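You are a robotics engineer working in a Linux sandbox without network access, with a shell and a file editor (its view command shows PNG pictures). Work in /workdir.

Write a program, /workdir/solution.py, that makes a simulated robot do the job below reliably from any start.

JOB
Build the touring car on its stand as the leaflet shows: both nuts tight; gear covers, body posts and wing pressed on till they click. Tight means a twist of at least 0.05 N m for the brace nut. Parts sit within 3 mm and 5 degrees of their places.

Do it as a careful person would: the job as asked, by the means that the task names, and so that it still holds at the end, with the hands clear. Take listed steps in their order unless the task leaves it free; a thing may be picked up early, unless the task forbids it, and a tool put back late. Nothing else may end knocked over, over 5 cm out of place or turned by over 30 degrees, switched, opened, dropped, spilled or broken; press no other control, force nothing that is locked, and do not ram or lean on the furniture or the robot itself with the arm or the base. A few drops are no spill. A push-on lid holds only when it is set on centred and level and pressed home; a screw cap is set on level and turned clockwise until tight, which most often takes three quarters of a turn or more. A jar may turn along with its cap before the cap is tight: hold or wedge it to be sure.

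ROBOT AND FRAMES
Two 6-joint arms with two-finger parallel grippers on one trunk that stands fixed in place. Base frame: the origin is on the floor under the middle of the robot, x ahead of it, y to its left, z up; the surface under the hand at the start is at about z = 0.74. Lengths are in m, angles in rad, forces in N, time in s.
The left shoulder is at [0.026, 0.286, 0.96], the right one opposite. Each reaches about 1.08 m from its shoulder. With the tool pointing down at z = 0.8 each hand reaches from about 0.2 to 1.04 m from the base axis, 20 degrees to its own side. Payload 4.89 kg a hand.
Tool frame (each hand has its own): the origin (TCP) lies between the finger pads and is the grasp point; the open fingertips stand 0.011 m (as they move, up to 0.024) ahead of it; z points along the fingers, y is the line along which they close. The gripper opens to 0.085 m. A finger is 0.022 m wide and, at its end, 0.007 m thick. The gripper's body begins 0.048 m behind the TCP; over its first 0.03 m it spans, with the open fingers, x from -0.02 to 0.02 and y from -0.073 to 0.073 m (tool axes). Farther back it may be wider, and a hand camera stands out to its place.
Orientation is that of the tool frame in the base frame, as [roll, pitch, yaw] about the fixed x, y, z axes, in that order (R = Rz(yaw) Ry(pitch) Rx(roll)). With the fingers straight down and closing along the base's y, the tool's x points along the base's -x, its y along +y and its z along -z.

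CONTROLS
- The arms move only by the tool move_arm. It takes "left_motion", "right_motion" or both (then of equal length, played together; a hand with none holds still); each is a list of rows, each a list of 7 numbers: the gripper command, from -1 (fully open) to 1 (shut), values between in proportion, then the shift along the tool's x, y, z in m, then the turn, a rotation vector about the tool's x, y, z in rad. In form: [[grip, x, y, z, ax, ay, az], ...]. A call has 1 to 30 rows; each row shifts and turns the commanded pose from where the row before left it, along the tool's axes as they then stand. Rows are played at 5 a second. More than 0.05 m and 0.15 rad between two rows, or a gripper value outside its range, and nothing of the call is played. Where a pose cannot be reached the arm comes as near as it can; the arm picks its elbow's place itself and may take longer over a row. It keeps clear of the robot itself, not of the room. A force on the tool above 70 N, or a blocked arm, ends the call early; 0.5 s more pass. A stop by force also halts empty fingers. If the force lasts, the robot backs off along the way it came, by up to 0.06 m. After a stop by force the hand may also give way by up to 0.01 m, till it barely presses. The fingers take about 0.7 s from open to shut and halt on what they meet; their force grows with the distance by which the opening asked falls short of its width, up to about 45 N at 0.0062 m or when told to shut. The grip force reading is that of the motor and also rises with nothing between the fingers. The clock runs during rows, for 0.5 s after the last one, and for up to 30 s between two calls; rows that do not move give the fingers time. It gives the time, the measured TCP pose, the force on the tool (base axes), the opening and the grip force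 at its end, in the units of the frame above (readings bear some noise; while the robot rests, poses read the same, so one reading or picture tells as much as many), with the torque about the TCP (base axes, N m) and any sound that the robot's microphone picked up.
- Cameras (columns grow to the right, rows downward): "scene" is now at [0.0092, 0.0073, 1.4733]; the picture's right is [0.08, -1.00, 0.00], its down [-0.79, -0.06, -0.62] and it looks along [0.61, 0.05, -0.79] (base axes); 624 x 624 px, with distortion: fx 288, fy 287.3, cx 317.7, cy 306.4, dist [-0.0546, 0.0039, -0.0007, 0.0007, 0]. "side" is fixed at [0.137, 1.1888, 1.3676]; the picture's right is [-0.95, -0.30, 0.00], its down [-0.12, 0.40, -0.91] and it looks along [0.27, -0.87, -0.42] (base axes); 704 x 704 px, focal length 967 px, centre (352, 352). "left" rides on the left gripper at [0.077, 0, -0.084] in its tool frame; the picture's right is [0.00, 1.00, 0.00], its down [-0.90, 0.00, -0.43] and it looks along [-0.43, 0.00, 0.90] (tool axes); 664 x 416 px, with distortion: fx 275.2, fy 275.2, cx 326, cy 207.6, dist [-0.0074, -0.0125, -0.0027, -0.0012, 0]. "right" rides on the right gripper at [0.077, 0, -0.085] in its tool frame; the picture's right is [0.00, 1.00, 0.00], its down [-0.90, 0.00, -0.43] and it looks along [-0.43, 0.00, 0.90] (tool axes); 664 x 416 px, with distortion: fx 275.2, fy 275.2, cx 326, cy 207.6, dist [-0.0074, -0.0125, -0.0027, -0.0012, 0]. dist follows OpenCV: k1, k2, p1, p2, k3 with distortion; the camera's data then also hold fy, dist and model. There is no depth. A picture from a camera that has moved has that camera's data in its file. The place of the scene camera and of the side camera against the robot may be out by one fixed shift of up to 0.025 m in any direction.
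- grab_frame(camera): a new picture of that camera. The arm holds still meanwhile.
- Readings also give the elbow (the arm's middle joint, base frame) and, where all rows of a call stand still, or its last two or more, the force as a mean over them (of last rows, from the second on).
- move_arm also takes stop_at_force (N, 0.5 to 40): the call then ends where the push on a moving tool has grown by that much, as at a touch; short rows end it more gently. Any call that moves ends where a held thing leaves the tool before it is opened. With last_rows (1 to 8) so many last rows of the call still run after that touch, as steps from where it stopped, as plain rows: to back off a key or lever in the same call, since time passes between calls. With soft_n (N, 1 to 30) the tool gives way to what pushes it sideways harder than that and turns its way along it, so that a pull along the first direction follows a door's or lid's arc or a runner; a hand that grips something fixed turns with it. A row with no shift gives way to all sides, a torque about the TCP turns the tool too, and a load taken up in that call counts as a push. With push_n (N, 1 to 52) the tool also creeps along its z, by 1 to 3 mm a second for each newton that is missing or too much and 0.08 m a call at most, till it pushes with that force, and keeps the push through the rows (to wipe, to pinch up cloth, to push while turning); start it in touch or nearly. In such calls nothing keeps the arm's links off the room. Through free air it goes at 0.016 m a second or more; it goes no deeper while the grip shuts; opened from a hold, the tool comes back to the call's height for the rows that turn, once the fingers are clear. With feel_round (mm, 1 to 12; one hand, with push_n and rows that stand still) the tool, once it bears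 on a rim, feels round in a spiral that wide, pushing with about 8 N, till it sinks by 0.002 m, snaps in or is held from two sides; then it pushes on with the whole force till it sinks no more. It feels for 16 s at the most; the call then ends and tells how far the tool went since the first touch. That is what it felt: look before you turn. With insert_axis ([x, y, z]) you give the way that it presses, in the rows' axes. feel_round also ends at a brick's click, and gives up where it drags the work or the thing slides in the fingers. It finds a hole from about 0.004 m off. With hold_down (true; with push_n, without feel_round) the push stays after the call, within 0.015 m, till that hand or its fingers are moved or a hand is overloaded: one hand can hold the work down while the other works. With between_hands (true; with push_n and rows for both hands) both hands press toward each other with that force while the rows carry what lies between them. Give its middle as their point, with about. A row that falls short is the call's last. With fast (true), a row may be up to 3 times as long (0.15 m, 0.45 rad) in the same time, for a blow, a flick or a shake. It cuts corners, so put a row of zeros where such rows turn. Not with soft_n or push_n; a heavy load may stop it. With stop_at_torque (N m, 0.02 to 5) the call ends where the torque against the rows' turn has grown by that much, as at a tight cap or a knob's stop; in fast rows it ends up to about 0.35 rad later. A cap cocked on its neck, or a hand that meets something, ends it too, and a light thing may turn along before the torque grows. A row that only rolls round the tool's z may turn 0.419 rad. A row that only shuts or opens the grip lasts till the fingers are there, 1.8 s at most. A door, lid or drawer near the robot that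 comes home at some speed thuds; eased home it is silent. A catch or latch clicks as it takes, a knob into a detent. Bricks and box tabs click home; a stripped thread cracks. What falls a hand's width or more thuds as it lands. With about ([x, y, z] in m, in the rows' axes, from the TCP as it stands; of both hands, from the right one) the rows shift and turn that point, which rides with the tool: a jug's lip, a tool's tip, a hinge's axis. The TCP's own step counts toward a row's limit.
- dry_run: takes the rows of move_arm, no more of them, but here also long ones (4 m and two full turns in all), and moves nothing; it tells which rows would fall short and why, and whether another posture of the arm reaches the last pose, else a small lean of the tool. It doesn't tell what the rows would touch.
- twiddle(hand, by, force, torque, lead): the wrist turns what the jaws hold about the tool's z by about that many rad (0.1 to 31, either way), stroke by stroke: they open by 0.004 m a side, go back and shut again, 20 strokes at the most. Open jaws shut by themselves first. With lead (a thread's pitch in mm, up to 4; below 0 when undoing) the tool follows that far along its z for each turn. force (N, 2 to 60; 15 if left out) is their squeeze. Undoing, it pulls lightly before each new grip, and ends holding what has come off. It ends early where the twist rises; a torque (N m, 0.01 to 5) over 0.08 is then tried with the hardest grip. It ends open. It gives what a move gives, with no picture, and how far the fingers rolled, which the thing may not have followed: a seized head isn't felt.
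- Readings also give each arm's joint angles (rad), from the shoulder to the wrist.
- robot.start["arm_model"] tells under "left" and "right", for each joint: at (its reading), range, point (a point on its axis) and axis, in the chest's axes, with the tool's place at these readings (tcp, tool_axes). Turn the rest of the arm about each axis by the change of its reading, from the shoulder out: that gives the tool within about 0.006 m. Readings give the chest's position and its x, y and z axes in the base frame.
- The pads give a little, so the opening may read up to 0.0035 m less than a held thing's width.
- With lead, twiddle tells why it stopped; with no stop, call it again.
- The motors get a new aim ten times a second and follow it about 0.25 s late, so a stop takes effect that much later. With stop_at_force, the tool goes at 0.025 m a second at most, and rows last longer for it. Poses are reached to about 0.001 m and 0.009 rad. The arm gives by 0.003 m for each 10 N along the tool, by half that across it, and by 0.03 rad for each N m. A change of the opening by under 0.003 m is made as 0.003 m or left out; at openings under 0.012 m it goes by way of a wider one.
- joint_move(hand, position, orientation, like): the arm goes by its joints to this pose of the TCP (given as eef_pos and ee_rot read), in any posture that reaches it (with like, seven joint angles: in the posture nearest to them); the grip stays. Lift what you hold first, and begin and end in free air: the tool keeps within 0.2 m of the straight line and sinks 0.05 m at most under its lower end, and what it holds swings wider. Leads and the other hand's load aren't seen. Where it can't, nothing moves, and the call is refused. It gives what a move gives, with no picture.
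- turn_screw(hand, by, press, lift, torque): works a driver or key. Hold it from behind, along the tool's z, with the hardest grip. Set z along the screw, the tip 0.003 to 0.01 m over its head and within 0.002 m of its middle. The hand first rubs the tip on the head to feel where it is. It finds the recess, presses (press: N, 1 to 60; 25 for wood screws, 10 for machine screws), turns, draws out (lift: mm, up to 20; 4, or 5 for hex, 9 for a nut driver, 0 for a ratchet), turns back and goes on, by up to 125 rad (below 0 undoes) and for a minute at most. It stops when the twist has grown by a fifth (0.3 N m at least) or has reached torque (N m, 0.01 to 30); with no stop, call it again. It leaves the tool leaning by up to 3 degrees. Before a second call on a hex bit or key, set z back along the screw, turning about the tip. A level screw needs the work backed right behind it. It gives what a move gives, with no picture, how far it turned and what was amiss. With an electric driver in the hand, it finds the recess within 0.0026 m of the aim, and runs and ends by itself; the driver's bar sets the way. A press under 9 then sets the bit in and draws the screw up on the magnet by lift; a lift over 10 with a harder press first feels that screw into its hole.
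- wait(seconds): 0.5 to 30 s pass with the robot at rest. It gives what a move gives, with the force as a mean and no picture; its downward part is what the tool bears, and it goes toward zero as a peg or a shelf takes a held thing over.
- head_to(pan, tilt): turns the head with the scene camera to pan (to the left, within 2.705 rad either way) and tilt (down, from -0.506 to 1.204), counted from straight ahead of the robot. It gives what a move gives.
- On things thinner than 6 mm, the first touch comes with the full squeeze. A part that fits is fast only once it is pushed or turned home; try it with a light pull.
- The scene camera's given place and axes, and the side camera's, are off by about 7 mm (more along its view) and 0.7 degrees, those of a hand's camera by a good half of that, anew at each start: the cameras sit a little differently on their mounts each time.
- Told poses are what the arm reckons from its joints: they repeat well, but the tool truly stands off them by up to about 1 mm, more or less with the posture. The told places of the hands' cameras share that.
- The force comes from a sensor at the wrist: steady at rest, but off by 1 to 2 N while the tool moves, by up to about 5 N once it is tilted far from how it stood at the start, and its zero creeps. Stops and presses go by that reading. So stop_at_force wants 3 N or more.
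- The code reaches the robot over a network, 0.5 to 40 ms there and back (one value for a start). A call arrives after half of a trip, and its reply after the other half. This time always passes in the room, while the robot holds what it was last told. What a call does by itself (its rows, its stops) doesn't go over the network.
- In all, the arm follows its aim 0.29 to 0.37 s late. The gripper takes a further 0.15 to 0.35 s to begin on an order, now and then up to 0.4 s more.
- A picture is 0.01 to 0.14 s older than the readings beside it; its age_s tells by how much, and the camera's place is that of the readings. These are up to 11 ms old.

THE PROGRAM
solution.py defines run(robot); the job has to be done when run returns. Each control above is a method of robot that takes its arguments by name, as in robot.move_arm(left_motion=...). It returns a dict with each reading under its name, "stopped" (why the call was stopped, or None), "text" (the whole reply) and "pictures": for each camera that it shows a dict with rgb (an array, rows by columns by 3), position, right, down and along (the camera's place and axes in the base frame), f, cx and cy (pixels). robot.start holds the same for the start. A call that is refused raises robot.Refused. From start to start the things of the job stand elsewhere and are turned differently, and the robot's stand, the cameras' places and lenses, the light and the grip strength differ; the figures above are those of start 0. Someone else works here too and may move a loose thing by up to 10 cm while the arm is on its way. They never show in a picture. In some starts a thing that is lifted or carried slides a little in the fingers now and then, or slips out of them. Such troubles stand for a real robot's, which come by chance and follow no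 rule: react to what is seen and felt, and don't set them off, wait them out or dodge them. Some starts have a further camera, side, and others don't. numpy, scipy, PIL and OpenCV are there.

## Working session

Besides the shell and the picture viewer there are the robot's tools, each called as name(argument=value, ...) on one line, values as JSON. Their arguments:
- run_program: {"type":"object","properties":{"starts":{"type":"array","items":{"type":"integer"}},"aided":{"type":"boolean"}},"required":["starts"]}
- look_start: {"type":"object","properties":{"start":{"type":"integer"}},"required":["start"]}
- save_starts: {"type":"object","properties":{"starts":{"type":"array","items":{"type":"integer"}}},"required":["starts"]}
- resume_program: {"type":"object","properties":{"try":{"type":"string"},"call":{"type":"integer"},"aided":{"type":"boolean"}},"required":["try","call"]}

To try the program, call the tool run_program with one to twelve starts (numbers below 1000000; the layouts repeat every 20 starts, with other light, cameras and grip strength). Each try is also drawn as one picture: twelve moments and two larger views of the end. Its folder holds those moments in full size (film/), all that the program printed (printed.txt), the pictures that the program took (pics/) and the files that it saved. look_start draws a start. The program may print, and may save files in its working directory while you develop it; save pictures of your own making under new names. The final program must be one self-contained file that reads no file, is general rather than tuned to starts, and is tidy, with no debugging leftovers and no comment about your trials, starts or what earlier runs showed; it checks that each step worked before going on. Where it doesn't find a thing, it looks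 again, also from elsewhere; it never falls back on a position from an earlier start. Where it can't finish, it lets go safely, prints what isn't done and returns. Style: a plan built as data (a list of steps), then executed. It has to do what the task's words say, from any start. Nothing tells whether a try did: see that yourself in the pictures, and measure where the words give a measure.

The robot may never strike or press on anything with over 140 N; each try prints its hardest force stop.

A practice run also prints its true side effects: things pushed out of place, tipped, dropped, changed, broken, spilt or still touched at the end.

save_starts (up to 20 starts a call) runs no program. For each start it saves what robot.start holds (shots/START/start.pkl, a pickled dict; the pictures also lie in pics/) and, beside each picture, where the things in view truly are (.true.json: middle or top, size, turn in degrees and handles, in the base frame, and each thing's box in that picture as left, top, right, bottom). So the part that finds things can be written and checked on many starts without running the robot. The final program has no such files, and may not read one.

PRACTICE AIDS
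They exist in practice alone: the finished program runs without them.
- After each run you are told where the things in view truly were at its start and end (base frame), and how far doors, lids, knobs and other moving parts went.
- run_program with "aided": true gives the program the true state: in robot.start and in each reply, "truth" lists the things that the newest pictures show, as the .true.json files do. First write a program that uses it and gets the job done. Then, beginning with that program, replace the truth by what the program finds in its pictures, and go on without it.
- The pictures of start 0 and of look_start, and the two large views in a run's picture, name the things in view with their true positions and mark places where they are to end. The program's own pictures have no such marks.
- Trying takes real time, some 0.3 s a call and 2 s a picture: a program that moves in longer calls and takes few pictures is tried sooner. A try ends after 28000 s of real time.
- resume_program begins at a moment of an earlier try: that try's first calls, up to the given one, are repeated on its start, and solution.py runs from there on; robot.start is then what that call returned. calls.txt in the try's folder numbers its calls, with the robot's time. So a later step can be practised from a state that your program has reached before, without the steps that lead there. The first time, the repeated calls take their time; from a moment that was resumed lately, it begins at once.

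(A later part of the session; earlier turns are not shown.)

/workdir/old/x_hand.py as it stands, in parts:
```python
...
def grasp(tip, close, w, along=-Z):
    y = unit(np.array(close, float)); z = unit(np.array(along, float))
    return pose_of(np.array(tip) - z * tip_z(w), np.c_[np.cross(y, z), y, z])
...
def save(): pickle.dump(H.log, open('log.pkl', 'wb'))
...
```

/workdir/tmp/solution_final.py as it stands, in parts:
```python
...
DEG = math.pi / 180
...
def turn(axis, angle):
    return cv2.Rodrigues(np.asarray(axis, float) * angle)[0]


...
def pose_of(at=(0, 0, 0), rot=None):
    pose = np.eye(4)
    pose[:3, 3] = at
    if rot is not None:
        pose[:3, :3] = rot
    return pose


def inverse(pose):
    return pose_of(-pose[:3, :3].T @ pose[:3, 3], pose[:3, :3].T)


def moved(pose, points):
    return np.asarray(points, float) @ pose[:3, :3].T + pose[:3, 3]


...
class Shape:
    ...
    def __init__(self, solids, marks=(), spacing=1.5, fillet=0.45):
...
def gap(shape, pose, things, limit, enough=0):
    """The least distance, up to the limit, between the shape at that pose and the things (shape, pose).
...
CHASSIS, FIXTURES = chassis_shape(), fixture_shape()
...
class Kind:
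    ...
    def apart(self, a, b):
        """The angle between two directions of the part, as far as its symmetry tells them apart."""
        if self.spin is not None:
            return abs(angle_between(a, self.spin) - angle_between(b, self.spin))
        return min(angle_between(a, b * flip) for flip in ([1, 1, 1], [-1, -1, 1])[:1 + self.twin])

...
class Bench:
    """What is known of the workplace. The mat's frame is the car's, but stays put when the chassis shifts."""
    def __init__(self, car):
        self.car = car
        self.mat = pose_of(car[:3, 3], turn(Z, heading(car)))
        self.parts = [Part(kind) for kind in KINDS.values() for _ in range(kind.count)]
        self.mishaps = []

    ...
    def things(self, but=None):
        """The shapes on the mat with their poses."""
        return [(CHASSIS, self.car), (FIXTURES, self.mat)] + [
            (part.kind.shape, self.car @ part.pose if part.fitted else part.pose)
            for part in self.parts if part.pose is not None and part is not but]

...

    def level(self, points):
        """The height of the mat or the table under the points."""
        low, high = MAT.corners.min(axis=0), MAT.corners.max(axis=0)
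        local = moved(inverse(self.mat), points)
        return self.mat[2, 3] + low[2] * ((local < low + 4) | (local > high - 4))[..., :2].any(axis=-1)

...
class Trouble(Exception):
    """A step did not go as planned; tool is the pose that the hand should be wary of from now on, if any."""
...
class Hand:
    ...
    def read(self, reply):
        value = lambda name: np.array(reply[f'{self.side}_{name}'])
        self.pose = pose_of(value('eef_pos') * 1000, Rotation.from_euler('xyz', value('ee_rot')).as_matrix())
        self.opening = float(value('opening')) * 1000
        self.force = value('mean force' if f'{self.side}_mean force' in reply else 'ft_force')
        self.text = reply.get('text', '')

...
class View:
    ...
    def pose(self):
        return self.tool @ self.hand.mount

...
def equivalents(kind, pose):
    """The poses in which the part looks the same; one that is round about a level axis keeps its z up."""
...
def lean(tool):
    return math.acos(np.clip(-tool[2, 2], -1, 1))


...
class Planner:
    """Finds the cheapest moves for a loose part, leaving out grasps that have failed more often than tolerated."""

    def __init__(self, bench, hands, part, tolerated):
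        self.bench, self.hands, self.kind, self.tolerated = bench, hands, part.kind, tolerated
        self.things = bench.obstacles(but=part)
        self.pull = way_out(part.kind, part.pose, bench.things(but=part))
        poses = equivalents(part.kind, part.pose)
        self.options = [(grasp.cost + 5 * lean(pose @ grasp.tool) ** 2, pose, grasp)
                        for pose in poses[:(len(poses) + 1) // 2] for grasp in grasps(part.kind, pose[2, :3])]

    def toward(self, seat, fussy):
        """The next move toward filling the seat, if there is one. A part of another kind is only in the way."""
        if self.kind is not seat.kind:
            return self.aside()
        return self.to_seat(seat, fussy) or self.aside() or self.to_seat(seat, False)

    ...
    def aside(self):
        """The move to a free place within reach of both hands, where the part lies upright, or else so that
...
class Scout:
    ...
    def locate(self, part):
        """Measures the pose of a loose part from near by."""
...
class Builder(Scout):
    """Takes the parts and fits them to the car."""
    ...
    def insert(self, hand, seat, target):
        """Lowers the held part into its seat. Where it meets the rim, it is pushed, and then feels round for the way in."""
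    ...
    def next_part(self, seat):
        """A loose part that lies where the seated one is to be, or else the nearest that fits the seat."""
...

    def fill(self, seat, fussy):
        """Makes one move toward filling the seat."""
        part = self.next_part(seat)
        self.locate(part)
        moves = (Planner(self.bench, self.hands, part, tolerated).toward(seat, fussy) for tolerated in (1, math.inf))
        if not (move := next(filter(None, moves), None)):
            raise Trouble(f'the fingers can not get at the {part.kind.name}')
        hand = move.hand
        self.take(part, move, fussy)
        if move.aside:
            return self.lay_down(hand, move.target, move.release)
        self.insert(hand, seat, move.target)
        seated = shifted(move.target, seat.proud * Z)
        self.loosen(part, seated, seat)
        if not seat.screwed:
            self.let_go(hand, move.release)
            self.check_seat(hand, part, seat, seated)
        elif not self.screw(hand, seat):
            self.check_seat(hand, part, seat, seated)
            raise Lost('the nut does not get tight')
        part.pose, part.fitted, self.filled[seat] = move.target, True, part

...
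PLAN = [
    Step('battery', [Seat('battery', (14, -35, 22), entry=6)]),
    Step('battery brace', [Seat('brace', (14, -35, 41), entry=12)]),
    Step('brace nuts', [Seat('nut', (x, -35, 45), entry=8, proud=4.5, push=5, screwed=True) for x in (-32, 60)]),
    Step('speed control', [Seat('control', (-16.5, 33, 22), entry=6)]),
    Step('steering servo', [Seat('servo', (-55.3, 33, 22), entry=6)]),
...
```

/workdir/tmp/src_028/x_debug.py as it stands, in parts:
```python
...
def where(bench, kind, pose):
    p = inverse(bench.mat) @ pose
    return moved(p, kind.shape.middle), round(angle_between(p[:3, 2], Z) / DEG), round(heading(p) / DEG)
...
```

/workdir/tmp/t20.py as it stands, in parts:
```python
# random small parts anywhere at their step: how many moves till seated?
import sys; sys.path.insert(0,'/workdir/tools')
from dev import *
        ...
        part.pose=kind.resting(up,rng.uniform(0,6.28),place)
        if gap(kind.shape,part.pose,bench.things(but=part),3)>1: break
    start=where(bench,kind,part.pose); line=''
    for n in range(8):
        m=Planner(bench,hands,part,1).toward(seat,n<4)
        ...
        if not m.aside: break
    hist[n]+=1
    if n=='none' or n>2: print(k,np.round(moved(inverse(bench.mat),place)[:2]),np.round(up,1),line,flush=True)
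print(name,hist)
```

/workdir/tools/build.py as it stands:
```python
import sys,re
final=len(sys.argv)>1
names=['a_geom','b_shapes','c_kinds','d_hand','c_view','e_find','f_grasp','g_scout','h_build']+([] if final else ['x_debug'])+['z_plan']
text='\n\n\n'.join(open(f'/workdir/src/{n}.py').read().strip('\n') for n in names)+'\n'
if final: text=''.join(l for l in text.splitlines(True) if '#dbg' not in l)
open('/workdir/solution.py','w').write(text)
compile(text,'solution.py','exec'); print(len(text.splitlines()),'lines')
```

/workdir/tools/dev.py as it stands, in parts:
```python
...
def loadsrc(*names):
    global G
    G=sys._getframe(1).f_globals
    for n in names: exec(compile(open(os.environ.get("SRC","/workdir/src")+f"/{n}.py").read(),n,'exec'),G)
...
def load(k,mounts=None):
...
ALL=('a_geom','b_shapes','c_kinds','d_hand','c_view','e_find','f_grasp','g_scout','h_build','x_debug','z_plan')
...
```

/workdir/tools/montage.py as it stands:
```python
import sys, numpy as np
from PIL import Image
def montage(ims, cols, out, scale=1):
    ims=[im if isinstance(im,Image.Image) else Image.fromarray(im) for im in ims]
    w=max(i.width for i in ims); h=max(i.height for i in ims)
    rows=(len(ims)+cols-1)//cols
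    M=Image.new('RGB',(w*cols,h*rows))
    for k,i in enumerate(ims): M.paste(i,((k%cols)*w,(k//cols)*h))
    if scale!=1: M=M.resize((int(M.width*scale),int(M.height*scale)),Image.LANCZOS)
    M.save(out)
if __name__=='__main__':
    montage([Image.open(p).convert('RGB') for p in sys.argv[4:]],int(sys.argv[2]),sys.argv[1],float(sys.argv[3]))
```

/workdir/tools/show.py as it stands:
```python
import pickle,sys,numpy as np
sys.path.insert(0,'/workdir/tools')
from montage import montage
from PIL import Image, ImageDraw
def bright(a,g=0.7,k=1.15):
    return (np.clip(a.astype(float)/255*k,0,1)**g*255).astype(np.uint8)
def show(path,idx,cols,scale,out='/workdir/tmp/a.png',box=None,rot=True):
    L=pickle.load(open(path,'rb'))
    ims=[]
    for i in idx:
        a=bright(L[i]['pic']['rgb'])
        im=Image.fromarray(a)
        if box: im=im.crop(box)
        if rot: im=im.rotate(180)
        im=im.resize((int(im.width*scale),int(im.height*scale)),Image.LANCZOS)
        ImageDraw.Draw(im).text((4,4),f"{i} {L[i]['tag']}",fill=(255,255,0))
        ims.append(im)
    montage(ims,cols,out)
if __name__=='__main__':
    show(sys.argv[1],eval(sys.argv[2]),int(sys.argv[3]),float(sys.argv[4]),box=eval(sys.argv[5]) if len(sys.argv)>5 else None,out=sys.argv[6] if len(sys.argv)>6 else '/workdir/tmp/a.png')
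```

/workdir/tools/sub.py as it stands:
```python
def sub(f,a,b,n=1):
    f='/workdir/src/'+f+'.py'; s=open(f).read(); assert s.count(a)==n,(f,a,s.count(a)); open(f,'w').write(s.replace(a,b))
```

```bash
cd /workdir; grep -l "on its way down" runs/0*/printed.txt; grep -h -B5 -A1 "on its way down" runs/02[0-8]*/notes.txt | cut -c1-170 | tail -40; ls runs/029_start913/pics | tail -4; python - <<'E'
from PIL import Image
import glob,os
p=sorted(glob.glob('/workdir/runs/029_start913/pics/*.png'),key=lambda f:int(os.path.basename(f).split('_')[0]))
ims=[Image.open(f).convert('RGB') for f in p[-2:]]
o=Image.new('RGB',(1328,416)); [o.paste(im,(664*i,0)) for i,im in enumerate(ims)]; o.save('/workdir/tmp/a.png')
E
```

```text
runs/016_start101/printed.txt
runs/016_start113/printed.txt
runs/016_start116/printed.txt
runs/019_start202/printed.txt
runs/019_start215/printed.txt
runs/020_start304/printed.txt
runs/021_start404/printed.txt
runs/024_start609/printed.txt
runs/026_start714/printed.txt
runs/029_start901/printed.txt
runs/029_start910/printed.txt
runs/029_start919/printed.txt
 202   429     before grasp (([0.2 -0.3 0.0] 0.02 0.65 0.93) ([0.1 -0.3 0.0] 0.02 0.64 0.93))
 206   435     gripped 29.9 of 30.3 off [0.3 -0.5 -0.2] [0.1 0.2 -0.0] [-0.3 -0.2 0.1]
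 209   438     load ([-0.1 -0.1 -0.0] -0.01) 0.58 139
 211   446     right (stopped in row 10 (right hand): the force on the tool changed by as much as was asked; the commanded pose now lies on the row's line, as far along a
 211   446 trouble the right hand met something on its way down
 211   446 cpu 65.7 real 802.5
--
 116   265   move left aside c4.6 w25+7/10 tip[-1.5 -30.0 7.0] lean 1/0 pull 0
 120   275     before grasp (([0.2 0.1 0.0] 0.15 0.53 0.75) ([0.2 0.1 0.0] 0.16 0.53 0.75))
 123   280     gripped 23.8 of 25 off [-0.4 0.3 0.1] [0.1 -0.1 -0.2] [0.3 -0.3 -0.0]
 126   283     load ([0.4 0.7 0.0] -0.00) 0.29 79
 128   293     left (stopped in row 16 (left hand): the force on the tool changed by as much as was asked; the commanded pose now lies on the row's line, as far along as 
 128   293 trouble the left hand met something on its way down
 132   301     left (stopped in row 16 (left hand): the force on the tool changed by as much as was asked; the commanded pose now lies on the row's line, as far along as 
 132   301 trouble the left hand met something on its way down
 132   301 cpu 58.6 real 646.7
--
 426  1152   move left seat c1.3 w40+12/8 tip[0.0 0.0 3.5] lean 0/0 pull 0
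 431  1164     before grasp (([-0.3 -0.3 -0.0] 0.28 0.63 0.93) ([-0.3 -0.3 -0.0] 0.28 0.63 0.93))
 435  1170     gripped 39.5 of 40 off [0.0 0.5 0.5] [0.1 -0.1 0.2] [0.1 0.1 1.4]
 438  1172     load ([-0.1 -0.0 0.0] 0.00) 0.49 100
 440  1176     left (stopped in row 7 (left hand): the force on the tool changed by as much as was asked; the commanded pose now lies on the row's line, as far along as t
 440  1176 !! Trying again: the left hand met something on its way down.
 445  1187     load ([-1.5 -0.1 -0.0] -0.00) 0.55 100
--
 703  1671   move right seat c3.1 w30+12/8 tip[4.8 22.0 19.0] lean 0/0 pull 0
 708  1683     before grasp (([-0.1 0.1 0.0] 0.26 0.62 0.94) ([-0.1 0.1 0.0] 0.26 0.62 0.94))
 712  1689     gripped 30.0 of 30.3 off [0.6 0.3 0.5] [-0.1 0.1 -0.1] [-0.3 0.2 -0.4]
 715  1692     load ([0.1 0.0 -0.0] -0.00)
 717  1698     right (stopped in row 10 (right hand): the force on the tool changed by as much as was asked; the commanded pose now lies on the row's line, as far along a
 717  1698 !! Trying again: the right hand met something on its way down.
 721  1712     right (stopped in row 18 (right hand): the held thing left the tool; the commanded pose is now the measured one) [-0.1 0.6 -0.3]
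--
 460  1236     before grasp (([-0.4 -0.2 -0.0] 0.04 0.69 0.93) ([-0.4 -0.2 -0.0] 0.04 0.69 0.93))
 462  1240     gripped 39.6 of 40 off [-0.1 0.1 0.4] [-0.1 -0.1 -0.1] [-0.1 -0.3 0.1]
 464  1244     edge [-0.1 -33.1 0.0] [-0.1 -33.7 1.7]
 466  1245     load ([-0.2 -0.0 -0.0] -0.01)
 468  1253     left (stopped in row 7 (left hand): the force on the tool changed by as much as was asked; the commanded pose now lies on the row's line, as far along as t
 468  1253 !! Trying again: the left hand met something on its way down.
 474  1270     load ([-0.6 -0.1 -0.0] -0.01)
289_left.json
289_left.png
292_left.json
292_left.png
```

View /workdir/tmp/a.png

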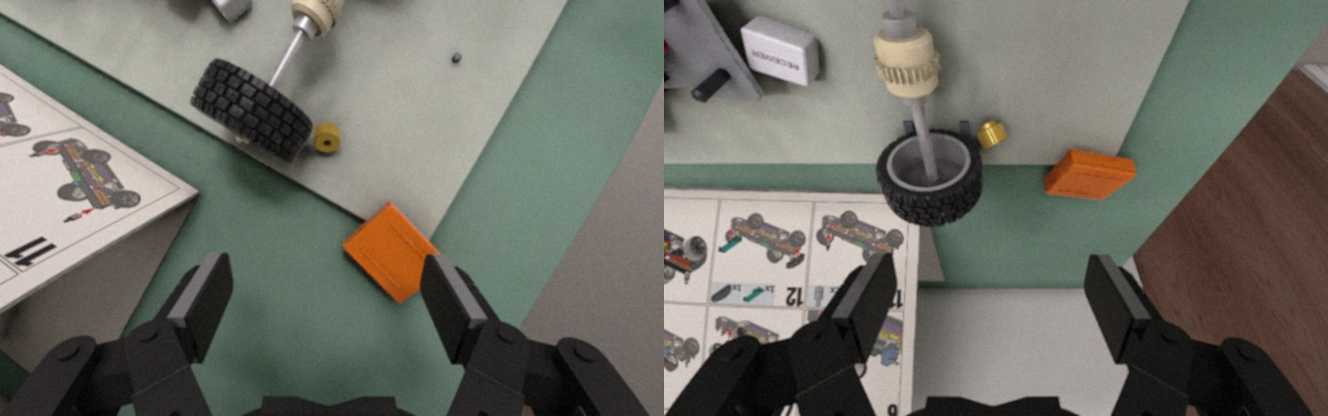

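```bash
cd /workdir; for r in 019_start202 019_start215 020_start304 021_start404 024_start609 026_start714; do echo $r; grep -h -B5 "on its way down" runs/$r/notes.txt | grep "move\|stopped" | sed 's/the force on the tool changed.*got//' | cut -c1-150; done; sed -n '/ 440 /,/ 470 /p' runs/021_start404/notes.txt | cut -c1-140 | head -14; cat runs/029_start901/pics/$(ls runs/029_start901/pics | grep json | sed -n 100p)
```

```text
019_start202
 631  1544   move right seat c1.3 w40+12/8 tip[0.0 0.0 3.5] lean 0/0 pull 0
 645  1570     right (stopped in row 8 (right hand): ) [0.2 2.8 -1.1]
019_start215
 578  1509   move right seat c1.3 w40+12/8 tip[0.0 0.0 3.5] lean 0/0 pull 0
 593  1539     right (stopped in row 8 (right hand): ) [-0.2 0.8 1.5]
020_start304
 116   265   move left aside c4.6 w25+7/10 tip[-1.5 -30.0 7.0] lean 1/0 pull 0
 128   293     left (stopped in row 16 (left hand): ) [0.7 0.5 -0.8]
 132   301     left (stopped in row 16 (left hand): ) [-0.3 -1.5 2.8]
021_start404
 426  1152   move left seat c1.3 w40+12/8 tip[0.0 0.0 3.5] lean 0/0 pull 0
 440  1176     left (stopped in row 7 (left hand): ) [0.2 -0.9 4.2]
024_start609
 703  1671   move right seat c3.1 w30+12/8 tip[4.8 22.0 19.0] lean 0/0 pull 0
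 717  1698     right (stopped in row 10 (right hand): ) [-0.4 0.3 -0.5]
026_start714
 468  1253     left (stopped in row 7 (left hand): ) [0.4 0.1 0.2]
 440  1176     left (stopped in row 7 (left hand): the force on the tool changed by as much as was asked; the commanded pose now lies on the
 440  1176 !! Trying again: the left hand met something on its way down.
 445  1187     load ([-1.5 -0.1 -0.0] -0.00) 0.55 100
 450  1195     laid ([-13.4 -210.4 8.0] 0 90)
 450  1195 cover (-100 0 46.8)
 459  1210   located cover 0.76 ([-12.7 -210.8 6.6] 0 90) (0.87 0.01)
 459  1210   move left seat c1.3 w40+12/8 tip[0.0 0.0 3.5] lean 0/0 pull 0
 464  1220     before grasp (([0.0 0.1 -0.0] 0.22 0.71 0.94) ([0.0 0.1 -0.0] 0.22 0.71 0.94))
 467  1226     gripped 39.5 of 40 off [-0.5 0.4 -0.4] [0.2 -0.1 0.2] [0.0 -0.9 1.7]
 470  1228     load ([-0.2 -0.0 -0.0] -0.00) 0.48 100
{"position": [0.7305, 0.2389, 0.9066], "right": [0.9999, 0.0058, -0.0102], "down": [0.0116, -0.6005, 0.7995], "along": [-0.0015, -0.7996, -0.6005], "f": 275.2, "cx": 326.0, "cy": 207.6, "fy": 275.2, "dist": [-0.0074, -0.0125, -0.0027, -0.0012, 0], "model": "radial", "age_s": 0.028}
```

```bash
cd /workdir; cp -r src tmp/src_029; cat > tmp/edit.py <<'E'
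import sys; sys.path.insert(0,'/workdir/tools')
from sub import sub
sub('c_kinds','''    def level(self, points):
''','''    def neighbours(self, part, reach=60):
        """The loose parts that lie within reach of this one, the nearest first."""
        gaps = {other: gap(part.kind.shape, part.pose, [(other.kind.shape, other.pose)], reach)
                for other in self.parts if other is not part and other.pose is not None and not other.fitted}
        return sorted((other for other in gaps if gaps[other] < reach), key=gaps.get)

    def level(self, points):
''')
sub('h_build','''    def fill(self, seat, fussy):
        """Makes one move toward filling the seat."""
        part = self.next_part(seat)
        self.locate(part)
        moves = (Planner(self.bench, self.hands, part, tolerated).toward(seat, fussy) for tolerated in (1, math.inf))
        if not (move := next(filter(None, moves), None)):
            raise Trouble(f'the fingers can not get at the {part.kind.name}')
''','''    def next_move(self, seat, fussy):
        """The part to move next and its move. Where the fingers can't get at the wanted one, its neighbours
        are cleared away; a grasp that has failed twice is the last resort."""
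        bench, part = self.bench, self.next_part(seat)
        self.locate(part)
        if move := Planner(bench, self.hands, part).toward(seat, fussy):
            return part, move
        for other in bench.neighbours(part):
            self.locate(other)
            if move := Planner(bench, self.hands, other).aside():
                return other, move
        if part.pose is not None and (move := Planner(bench, self.hands, part, math.inf).toward(seat, fussy)):
            return part, move
        raise Trouble(f'the fingers can not get at the {part.kind.name}')

    def fill(self, seat, fussy):
        """Makes one move toward filling the seat."""
        part, move = self.next_move(seat, fussy)
''')
sub('f_grasp','def __init__(self, bench, hands, part, tolerated):','def __init__(self, bench, hands, part, tolerated=1):')
E
python tmp/edit.py; python - <<'E'
s=open('/workdir/tmp/t20.py').read()
a=s.index("    for n in range(8):"); b=s.index("    hist[n]+=1")
s=s[:a]+'''    B.locate=lambda p:None; B.next_part=lambda seat,part=part:part; cleared=False
    for n in range(10):
        try: who,m=B.next_move(seat,n<4)
        except Trouble: line+=' NONE'; n='none'; break
        cleared|=who is not part
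        line+=' '+(who.kind.name*(who is not part)+str(np.round(moved(inverse(bench.mat),m.target[:3,3])[:2]))+f'{np.degrees(np.arccos(np.clip(m.target[2,2],-1,1))):.0f}' if m.aside else 'seat')
        who.pose=m.target
        if not m.aside: break
'''+s[b:].replace("n=='none' or n>2","n=='none' or cleared")
s=s.replace("if gap(kind.shape,part.pose,bench.things(but=part),3)>1: break","if 1<gap(kind.shape,part.pose,bench.things(but=part),20)<10 and gap(kind.shape,part.pose,[(CHASSIS,bench.car)],25)>24: break")
open('/workdir/tmp/t21.py','w').write(s)
E
(OMP_NUM_THREADS=1 timeout 400 python tmp/t21.py nut 1 45 > tmp/t20a.txt 2>&1 &); OMP_NUM_THREADS=1 timeout 400 python tmp/t21.py nut 2 45 > tmp/t20b.txt 2>&1; sleep 20; cut -c1-190 tmp/t20a.txt tmp/t20b.txt
```

```text
8 [210. -45.] [ 0.  0. -1.]  axle[ -42. -210.]90 [-261. -208.]90 [-266. -196.]0 seat
1 [268. -52.] [ 0.  0. -1.]  axle[-238. -168.]0 [ -75. -201.]90 [ -70. -196.]0 seat
5 [243. -21.] [ 0.  0. -1.]  axle[-238. -168.]0 [ -70. -203.]90 [ -70. -196.]0 seat
17 [ 230. -193.] [0. 0. 1.]  shaft[-265. -133.]0 seat
4 [275.  47.] [ 0.  0. -1.]  axle[ -84. -196.]0 [-275. -191.]90 [-266. -196.]0 seat
15 [ 259. -123.] [ 0.  0. -1.]  wing[ -42. -219.]2 [-261. -191.]90 [ 196. -133.]0 seat
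0 [ 187. -216.] [1.  0.1 0. ]  shaft[ 295. -181.]0 [  56. -189.]90 [  56. -189.]0 seat
7 [249.  24.] [ 0.  0. -1.]  axle[-238. -168.]0 [ -93. -177.]90 [ -91. -182.]90 [ -93. -187.]90 [-103. -187.]90 [ -98. -175.]0 seat
13 [-230.  -93.] [ 0.  0. -1.]  axle[ -42. -196.]0 [-259. -203.]90 [-266. -196.]0 seat
3 [-260.    5.] [-0.7  0.1  0.7]  axle[   0. -182.]0 [-266. -182.]0 seat
13 [-245.   28.] [-0.7  0.1  0.7]  axle[ -42. -196.]0 [-266. -196.]0 seat
3 [ 271. -109.] [0. 0. 1.]  wing[ -56. -184.]2 seat
5 [ 275. -109.] [ 0.  0. -1.]  wing[-294. -198.]2 [ -77. -196.]90 [ -70. -196.]0 seat
10 [248.  20.] [1.  0.1 0. ]  axle[ -28. -182.]0 [-224. -140.]0 seat
12 [ 314. -209.] [ 0.  0. -1.]  shaft[-239. -169.]0 [ -42. -203.]90 [ -42. -196.]0 seat
11 [-284.   81.] [ 0.  0. -1.]  cover[ -56. -210.]0 [ 196. -140.]90 [ 201. -128.]90 [ 196. -133.]0 seat
10 [247. -44.] [0. 0. 1.]  axle[ -28. -182.]0 seat
nut Counter({1: 17, 2: 11, 3: 9, 0: 6, 6: 1, 4: 1})
13 [298. -45.] [ 0.  0. -1.]  cover[  56. -196.]0 [ -77. -189.]90 [ -70. -196.]0 seat
8 [-242.  -49.] [0. 0. 1.]  axle[ -42. -210.]90 seat
19 [ 366. -104.] [-0.7  0.1  0.7]  wing[  28. -184.]2 [ 196. -140.]0 seat
1 [ -87. -104.] [-0.7  0.1  0.7]  deck[-154. -168.]0 [  14. -112.]0 seat
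11 [-183. -112.] [ 0.  0. -1.]  bumper[ -42. -188.]0 [ 196. -140.]90 [ 201. -128.]90 [ 196. -133.]0 seat
1 [227. -45.] [-0.7  0.1  0.7]  axle[-238. -168.]0 [ -70. -196.]0 seat
14 [-240.   13.] [-0.7  0.1  0.7]  axle[ -84. -196.]0 [-196. -133.]0 seat
14 [ 285. -189.] [-0.7  0.1  0.7]  shaft[-111. -168.]0 [ -84. -231.]0 seat
14 [ 301. -189.] [-0.7  0.1  0.7]  shaft[-111. -168.]0 [ -84. -231.]0 seat
10 [-317.  -59.] [-0.7  0.1  0.7]  bumper[-267. -182.]0 [ -70. -196.]0 seat
6 [227.  24.] [-0.7  0.1  0.7]  axle[ -42. -189.]0 [-266. -196.]0 seat
12 [276. -96.] [-0.7  0.1  0.7]  axle[ -84. -196.]0 [-224. -140.]0 seat
16 [317.  52.] [0. 0. 1.]  axle[ -14. -182.]0 seat
0 [205. -82.] [1.  0.1 0. ]  axle[280. -77.]0 [  49. -196.]90 [  56. -196.]0 seat
7 [ -33. -188.] [ 0.  0. -1.]  control[-280. -203.]0 [ -77. -196.]90 [ -70. -196.]0 seat
0 [-260.  -99.] [1.  0.1 0. ]  axle[  56. -196.]90 [-273. -196.]90 [-252. -196.]0 seat
4 [ 203. -135.] [ 0.  0. -1.]  wing[-294. -198.]2 [ -42. -189.]90 [ -42. -196.]0 seat
3 [ 278. -192.] [ 0.  0. -1.]  shaft[ -13. -168.]0 [ -42. -231.]90 [ -42. -224.]0 seat
14 [247. -92.] [1.  0.1 0. ]  axle[ -84. -196.]0 [-280. -210.]0 seat
13 [212. -48.] [-0.7  0.1  0.7]  axle[ -42. -196.]0 [-266. -196.]0 seat
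19 [ 280. -181.] [ 0.  0. -1.]  shaft[   1. -182.]0 [ 196. -133.]90 [ 189. -133.]90 [ 196. -126.]0 seat
nut Counter({2: 20, 1: 13, 3: 6, 0: 4, 4: 2})
```

```bash
cd /workdir; cat > tmp/edit.py <<'E'
import sys; sys.path.insert(0,'/workdir/tools')
from sub import sub
sub('f_grasp','''        for ups in [[Z, kind.toppled], [-X], [-Z], [X, Y, -Y]] if kind.tippy else [[Z], [X, -X, Y, -Y]]:
''','''        stages = [[Z, kind.toppled], [-X], [-Z], [X, Y, -Y]] if kind.tippy else [[Z], [X, -X, Y, -Y]]
        for ups in stages[:1] if self.upright else stages:
''')
sub('f_grasp','''        poses = equivalents(part.kind, part.pose)
''','''        self.upright = part.kind.apart(part.pose[2, :3], Z) < 15 * DEG
        poses = equivalents(part.kind, part.pose)
''')
E
python tmp/edit.py; cat > tmp/t22.py <<'E'
# can each axle be cleared away at the nut step?
import sys; sys.path.insert(0,'/workdir/tools')
from dev import *
loadsrc(*ALL)
M=pickle.load(open('data/mounts.pkl','rb'))
for k in range(20):
    D=pickle.load(open(f'data/s{k}.pkl','rb'))
    class R: start=D['start']
    B=Builder(R); hands=B.hands; B.bench=bench=Bench(M[k]['leftcar']); bench.mat=pose_of(D['C'],turn(Z,-90*DEG))
    for part,(n,p,sc) in zip(bench.parts,pickle.load(open(f'data/found{k}.pkl','rb'))): part.pose=p
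    for seat in [s for st in PLAN[:2] for s in st.seats]:
        part=[p for p in bench.parts if p.kind is seat.kind][0]; part.pose,part.fitted=pose_of(seat.at),True
    line=str(k)
    for part in bench.parts[:2]:
        t=time.time(); m=Planner(bench,hands,part).aside(); w=where(bench,part.kind,part.pose)
        line+=f'  | {np.round(w[0][:2])} -> '+(f'{np.round(where(bench,part.kind,m.target)[0][:2])} {where(bench,part.kind,m.target)[2]} {m.hand.side} c{m.grasp.cost:.1f} lean {lean(m.target@m.grasp.tool)/DEG:.0f} gap {gap(part.kind.shape,m.target,bench.things(but=part),40):.0f}' if m else 'NONE')+f' {time.time()-t:.0f}s'
    print(line,flush=True)
E
(OMP_NUM_THREADS=1 python tmp/t12.py "range(20)" v > tmp/t12_after2.txt 2>&1 &); OMP_NUM_THREADS=1 timeout 550 python tmp/t22.py
```

```text
0  | [243.  -2.] -> [280. -77.] -135 right c3.9 lean 0 gap 10 0s  | [-241.   -1.] -> NONE 2s
1  | [-242.   -2.] -> [-154. -210.] 90 left c3.9 lean 0 gap 11 0s  | [243.  -2.] -> [-238. -168.] -90 right c3.9 lean 0 gap 10 0s
2  | [-240.    0.] -> [ 266. -140.] 90 left c3.9 lean 0 gap 10 0s  | [235. -36.] -> [ 266. -133.] -90 right c3.9 lean 0 gap 17 0s
3  | [244.  -0.] -> [   0. -182.] -90 right c3.9 lean 0 gap 9 0s  | [-240.   -1.] -> [   0. -182.] -90 left c3.9 lean 0 gap 9 0s
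4  | [243.  -1.] -> [ -84. -196.] 90 right c3.9 lean 0 gap 6 0s  | [-241.    0.] -> [ -84. -196.] 90 left c3.9 lean 0 gap 6 0s
5  | [-241.   -1.] -> [-238. -168.] -90 left c3.9 lean 0 gap 10 0s  | [243.  -1.] -> [-238. -168.] -90 right c3.9 lean 0 gap 10 0s
6  | [-240.    0.] -> [ -42. -189.] -90 left c3.9 lean 0 gap 6 0s  | [243.  -1.] -> [ -42. -189.] -90 right c3.9 lean 0 gap 6 0s
7  | [243.  -0.] -> [-238. -168.] -90 right c3.9 lean 0 gap 10 0s  | [-241.   -1.] -> [-238. -168.] -90 left c3.9 lean 0 gap 10 0s
8  | [244.  -0.] -> NONE 1s  | [-241.   -2.] -> NONE 1s
9  | [244.  -1.] -> [  14. -203.] -90 right c3.9 lean 0 gap 8 0s  | [-240.   -0.] -> [  14. -210.] 90 left c3.9 lean 0 gap 10 0s
10  | [-241.   -0.] -> [ -28. -182.] -90 left c3.9 lean 0 gap 5 0s  | [244.  -3.] -> [ -28. -182.] -90 right c3.9 lean 0 gap 5 0s
11  | [243.  -2.] -> [ 252. -105.] 135 right c3.9 lean 0 gap 9 0s  | [-240.   -1.] -> [-280. -154.] 45 left c3.9 lean 0 gap 6 0s
12  | [-241.   -0.] -> [-238. -168.] -45 left c3.9 lean 0 gap 19 0s  | [244.  -2.] -> [ -84. -196.] 90 right c3.9 lean 0 gap 6 0s
13  | [243.  -2.] -> [ -42. -196.] -90 right c3.9 lean 0 gap 5 0s  | [-240.   -1.] -> [ -42. -196.] -90 left c3.9 lean 0 gap 5 0s
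14  | [-241.    1.] -> [ -84. -196.] 90 left c3.9 lean 0 gap 6 0s  | [230. -45.] -> [ -84. -196.] 90 right c3.9 lean 0 gap 6 0s
15  | [-240.   -1.] -> [  14. -203.] -90 left c3.9 lean 0 gap 10 0s  | [244.  -3.] -> [  14. -203.] 90 right c3.9 lean 0 gap 10 0s
16  | [268.  49.] -> [ -14. -182.] 90 right c3.9 lean 0 gap 8 0s  | [-336.   -9.] -> [ -14. -182.] 90 left c3.9 lean 0 gap 8 0s
17  | [-241.   -1.] -> [-252. -133.] 90 left c3.9 lean 0 gap 24 0s  | [243.  -2.] -> [-252. -133.] 90 right c3.9 lean 0 gap 24 0s
18  | [-241.   -0.] -> NONE 1s  | [243.  -1.] -> [280. -77.] -135 right c3.9 lean 0 gap 10 0s
19  | [242.  16.] -> [ -42. -182.] -90 right c3.9 lean 0 gap 6 0s  | [-242.   -1.] -> [ -42. -182.] -90 left c3.9 lean 0 gap 6 0s
```

```bash
cd /workdir; while pgrep -f t12.py >/dev/null; do sleep 5; done; diff <(sed -E 's/ [0-9.]+s//g' tmp/t12_after.txt) <(sed -E 's/ [0-9.]+s//g' tmp/t12_after2.txt) | head -20; wc -l tmp/t12_after2.txt; python tools/build.py final; python tmp/unused.py; python tools/build.py
```

```text
449 tmp/t12_after2.txt
2126 lines
once: ['__call__', 'run']
attr never read: set()
undefined: set()
longest 124 0
[]
2227 lines
```

run_program(starts=[913,919])

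```text
start 913: the program ran to its end; ended at 1996 s after 874 calls; force stops 0; side effects: none; picture: runs/030_start913/film.png
truly, at the start (base frame, m): drive battery middle [0.535, 0.332, 0.757], turned -90.0 degrees; battery brace middle [0.535, 0.207, 0.762], turned -90.0 degrees; receiver middle [0.745, 0.218, 0.756], turned 157.0 degrees; steering servo middle [0.507, 0.053, 0.764], turned 114.0 degrees; speed control middle [0.562, 0.055, 0.758], turned 7.0 degrees; drive motor middle [0.534, -0.091, 0.765], turned -90.0 degrees; wheel axle middle [0.732, 0.283, 0.778], turned -90.0 degrees; wheel axle middle [0.732, -0.201, 0.778], turned -90.0 degrees; drive shaft middle [0.534, -0.226, 0.769], turned -90.0 degrees; top deck middle [0.602, 0.042, 0.762], turned -90.0 degrees; foam bumper middle [0.599, 0.274, 0.756], turned 0.0 degrees; brace nut middle [0.77, 0.444, 0.746], turned 173.0 degrees; brace nut middle [0.787, -0.357, 0.746], turned -7.0 degrees; gear cover middle [0.835, 0.391, 0.752], turned 74.0 degrees; gear cover middle [0.723, -0.269, 0.755], turned -2.0 degrees; body post middle [0.465, 0.2, 0.747], turned 43.0 degrees
truly, at the end (base frame, m): drive battery middle [0.697, 0.03, 0.779], turned 90.0 degrees; battery brace middle [0.697, 0.029, 0.795], turned 90.0 degrees; receiver middle [0.697, 0.1, 0.778], turned -90.0 degrees; steering servo middle [0.765, 0.104, 0.786], turned -90.0 degrees; speed control middle [0.765, 0.06, 0.78], turned 90.0 degrees; drive motor middle [0.758, 0.008, 0.79], turned -90.0 degrees; wheel axle middle [0.731, 0.143, 0.79], turned -90.0 degrees; wheel axle middle [0.732, -0.057, 0.79], turned -90.0 degrees; drive shaft middle [0.732, 0.044, 0.79], turned -90.0 degrees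; top deck middle [0.733, 0.044, 0.817], turned 90.0 degrees; foam bumper middle [0.732, 0.198, 0.778], turned -90.0 degrees; brace nut middle [0.697, 0.076, 0.799], turned -77.0 degrees; brace nut middle [0.697, -0.016, 0.799], turned -152.0 degrees; gear cover middle [0.732, 0.144, 0.801], turned 90.0 degrees; gear cover middle [0.732, -0.056, 0.801], turned -90.0 degrees; body post middle [0.732, 0.175, 0.83], turned -80.0 degrees
The car is built.

start 919: the program ran to its end; ended at 2220 s after 955 calls; force stops 0; side effects: none; picture: runs/030_start919/film.png
truly, at the start (base frame, m): drive battery middle [0.478, 0.32, 0.757], turned 97.0 degrees; battery brace middle [0.593, -0.027, 0.754], turned 79.0 degrees; receiver middle [0.672, 0.218, 0.756], turned -170.0 degrees; steering servo middle [0.476, 0.217, 0.764], turned -41.0 degrees; speed control middle [0.46, 0.119, 0.758], turned -9.0 degrees; drive motor middle [0.486, -0.091, 0.765], turned -90.0 degrees; wheel axle middle [0.682, 0.283, 0.778], turned -90.0 degrees; wheel axle middle [0.699, -0.2, 0.778], turned -90.0 degrees; drive shaft middle [0.484, -0.226, 0.769], turned -90.0 degrees; top deck middle [0.552, 0.042, 0.762], turned -90.0 degrees; foam bumper middle [0.55, 0.322, 0.756], turned 152.0 degrees; brace nut middle [0.427, 0.322, 0.746], turned -27.0 degrees; brace nut middle [0.616, -0.376, 0.746], turned -169.0 degrees; gear cover middle [0.677, 0.411, 0.754], turned 177.0 degrees; gear cover middle [0.744, -0.35, 0.751], turned 125.0 degrees; body post middle [0.741, 0.419, 0.746], turned 76.0 degrees
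truly, at the end (base frame, m): drive battery middle [0.647, 0.029, 0.779], turned -90.0 degrees; battery brace middle [0.646, 0.029, 0.795], turned -90.0 degrees; receiver middle [0.648, 0.099, 0.778], turned -90.0 degrees; steering servo middle [0.715, 0.102, 0.786], turned -90.0 degrees; speed control middle [0.715, 0.059, 0.78], turned 90.0 degrees; drive motor middle [0.709, 0.008, 0.79], turned -90.0 degrees; wheel axle middle [0.683, 0.142, 0.79], turned -90.0 degrees; wheel axle middle [0.681, -0.058, 0.79], turned -90.0 degrees; drive shaft middle [0.683, 0.042, 0.79], turned -90.0 degrees; top deck middle [0.683, 0.043, 0.817], turned 90.0 degrees; foam bumper middle [0.683, 0.198, 0.778], turned -91.0 degrees; brace nut middle [0.647, 0.075, 0.799], turned 75.0 degrees; brace nut middle [0.647, -0.017, 0.799], turned 34.0 degrees; gear cover middle [0.683, 0.143, 0.801], turned -90.0 degrees; gear cover middle [0.682, -0.057, 0.801], turned 90.0 degrees; body post middle [0.683, 0.174, 0.83], turned -152.0 degrees
Trying again: the left hand met something on its way down.
Trying again: the left hand met something on its way down.
The car is built.
```

```bash
cd /workdir; grep -B7 -A12 "on its way down" runs/030_start919/notes.txt | sed 's/the force on the tool changed.*got//' | cut -c1-150; grep -n "^ *[0-9]* *[0-9]*     down" runs/030_start919/notes.txt | sed -n '11,13p' | cut -c1-120
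```

```text
 500  1305   located cover 0.75 ([-370.1 -3.9 5.4] 20 88) (1.98 0.05)
 500  1305   move left seat c1.6 w40+12/8 tip[0.0 0.0 5.5] lean 20/0 pull 0
 505  1316     before grasp (([-0.2 -0.4 -0.2] 0.03 0.66 0.94) ([-0.2 -0.4 -0.2] 0.03 0.66 0.94))
 509  1323     gripped 39.6 of 40 off [-0.2 -0.1 1.0] [0.2 -0.1 -0.2] [0.7 0.6 -0.4]
 511  1327     edge [0.0 -47.8 0.0] [-0.2 -48.7 1.5]
 513  1328     load ([0.1 0.0 0.0] -0.01)
 516  1338     left (stopped in row 7 (left hand): ) [-1.1 -0.3 1.1]
 516  1338 !! Trying again: the left hand met something on its way down.
 521  1347     load ([0.7 -0.0 -0.0] -0.01)
 526  1356     laid ([28.1 -210.3 8.2] 0 -180)
 526  1356 cover (-100 0 46.8)
 535  1372   located cover 0.75 ([27.7 -208.9 6.8] 0 180) (1.48 0.01)
 535  1372   move left seat c1.3 w40+12/8 tip[0.0 0.0 3.5] lean 0/0 pull 0
 540  1385     before grasp (([0.1 -0.1 -0.0] 0.02 0.64 0.92) ([0.1 -0.1 -0.0] 0.02 0.64 0.92))
 544  1392     gripped 39.6 of 40 off [-0.2 -0.0 0.2] [0.6 0.2 -0.2] [-1.5 0.2 0.2]
 547  1394     load ([0.3 -0.1 0.0] -0.00)
 550  1404     left (stopped in row 7 (left hand): ) [-0.9 0.0 0.6]
 550  1404 !! Trying again: the left hand met something on its way down.
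 555  1414     load ([0.4 0.0 -0.0] -0.01)
 560  1423     laid ([27.9 -210.4 7.9] 0 0)
 560  1423 cover (-100 0 46.8)
 569  1438   located cover 0.74 ([28.2 -209.9 6.9] 0 0) (0.79 0.00)
 569  1438   move left seat c1.4 w40+12/8 tip[-2.7 0.0 6.1] lean 15/15 pull 0
 574  1450     before grasp (([-0.0 0.3 -0.2] 0.03 0.64 0.92) ([-0.0 0.3 -0.2] 0.03 0.64 0.92))
 577  1456     gripped 39.6 of 40 off [0.4 -0.4 -0.6] [0.0 -0.1 -0.0] [-2.4 -0.5 0.7]
 580  1458     load ([-0.5 0.0 0.0] -0.01)
 583  1467     car [1.1 0.5 -0.5] [0.0 -0.4 -0.0] 0.46 850
 583  1467     load ([-0.5 -0.0 0.0] 0.00)
 585  1470     down 3.57 off [0.0 -0.2 -0.0] [0.1 -0.2] [0.4 -0.1 -0.6] 39.6
 586  1472     bear 6 8 [0.2 0.2 -3.0] [-1.6 0.4 6.8] ()
174: 483  1270     down 0.27 off [-0.3 -0.3 -0.1] [0.4 0.5] [-0.4 -0.2 -0.6] 5.60
206: 585  1470     down 3.57 off [0.0 -0.2 -0.0] [0.1 -0.2] [0.4 -0.1 -0.6] 39.6
218: 623  1539     down -0.27 off [0.0 -0.1 -0.0] [0.1 0.4] [-0.3 -0.5 0.2] 39.6
```

```bash
cd /workdir; cp -r src tmp/src_030; cat > tmp/edit.py <<'E'
import sys; sys.path.insert(0,'/workdir/tools')
from sub import sub
sub('z_plan',"entry=4.75, proud=1.1) for x in (-100, 100)]","entry=4.75, proud=1.1, dodge=(-x / 50, 0)) for x in (-100, 100)]")
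E
python tmp/edit.py; (OMP_NUM_THREADS=1 python tmp/t12.py "range(10)" v > tmp/t12_a.txt 2>&1 &); OMP_NUM_THREADS=1 python tmp/t12.py "range(10,20)" v > tmp/t12_b.txt 2>&1; while pgrep -f "tmp/t12.py" >/dev/null; do sleep 2; done; cat tmp/t12_a.txt tmp/t12_b.txt > tmp/t12_after3.txt; grep -c FAIL tmp/t12_after3.txt; diff <(grep cover tmp/t12_after2.txt | grep seat | sed -E 's/ [0-9.]+s//g') <(grep cover tmp/t12_after3.txt | grep seat | sed -E 's/ [0-9.]+s//g') | head; python tools/build.py final; python tmp/unused.py; cp solution.py tmp/solution_final2.py; diff tmp/solution_final.py solution.py
```

```text
0
2126 lines
once: ['run', '__call__']
attr never read: set()
undefined: set()
longest 124 0
[]
500a501,506
>     def neighbours(self, part, reach=60):
>         """The loose parts that lie within reach of this one, the nearest first."""
>         gaps = {other: gap(part.kind.shape, part.pose, [(other.kind.shape, other.pose)], reach)
>                 for other in self.parts if other is not part and other.pose is not None and not other.fitted}
>         return sorted((other for other in gaps if gaps[other] < reach), key=gaps.get)
> 
1461c1467
<     def __init__(self, bench, hands, part, tolerated):
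---
>     def __init__(self, bench, hands, part, tolerated=1):
1464a1471
>         self.upright = part.kind.apart(part.pose[2, :3], Z) < 15 * DEG
1487c1494,1495
<         for ups in [[Z, kind.toppled], [-X], [-Z], [X, Y, -Y]] if kind.tippy else [[Z], [X, -X, Y, -Y]]:
---
>         stages = [[Z, kind.toppled], [-X], [-Z], [X, Y, -Y]] if kind.tippy else [[Z], [X, -X, Y, -Y]]
>         for ups in stages[:1] if self.upright else stages:
1976a1985,1999
>     def next_move(self, seat, fussy):
>         """The part to move next and its move. Where the fingers can't get at the wanted one, its neighbours
>         are cleared away; a grasp that has failed twice is the last resort."""
>         bench, part = self.bench, self.next_part(seat)
>         self.locate(part)
>         if move := Planner(bench, self.hands, part).toward(seat, fussy):
>             return part, move
>         for other in bench.neighbours(part):
>             self.locate(other)
>             if move := Planner(bench, self.hands, other).aside():
>                 return other, move
>         if part.pose is not None and (move := Planner(bench, self.hands, part, math.inf).toward(seat, fussy)):
>             return part, move
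>         raise Trouble(f'the fingers can not get at the {part.kind.name}')
> 
1979,1983c2002
<         part = self.next_part(seat)
<         self.locate(part)
<         moves = (Planner(self.bench, self.hands, part, tolerated).toward(seat, fussy) for tolerated in (1, math.inf))
<         if not (move := next(filter(None, moves), None)):
<             raise Trouble(f'the fingers can not get at the {part.kind.name}')
---
>         part, move = self.next_move(seat, fussy)
2083c2102
<     Step('gear covers', [Seat('cover', (x, 0, 46.75), entry=4.75, proud=1.1) for x in (-100, 100)],
---
>     Step('gear covers', [Seat('cover', (x, 0, 46.75), entry=4.75, proud=1.1, dodge=(-x / 50, 0)) for x in (-100, 100)],
```

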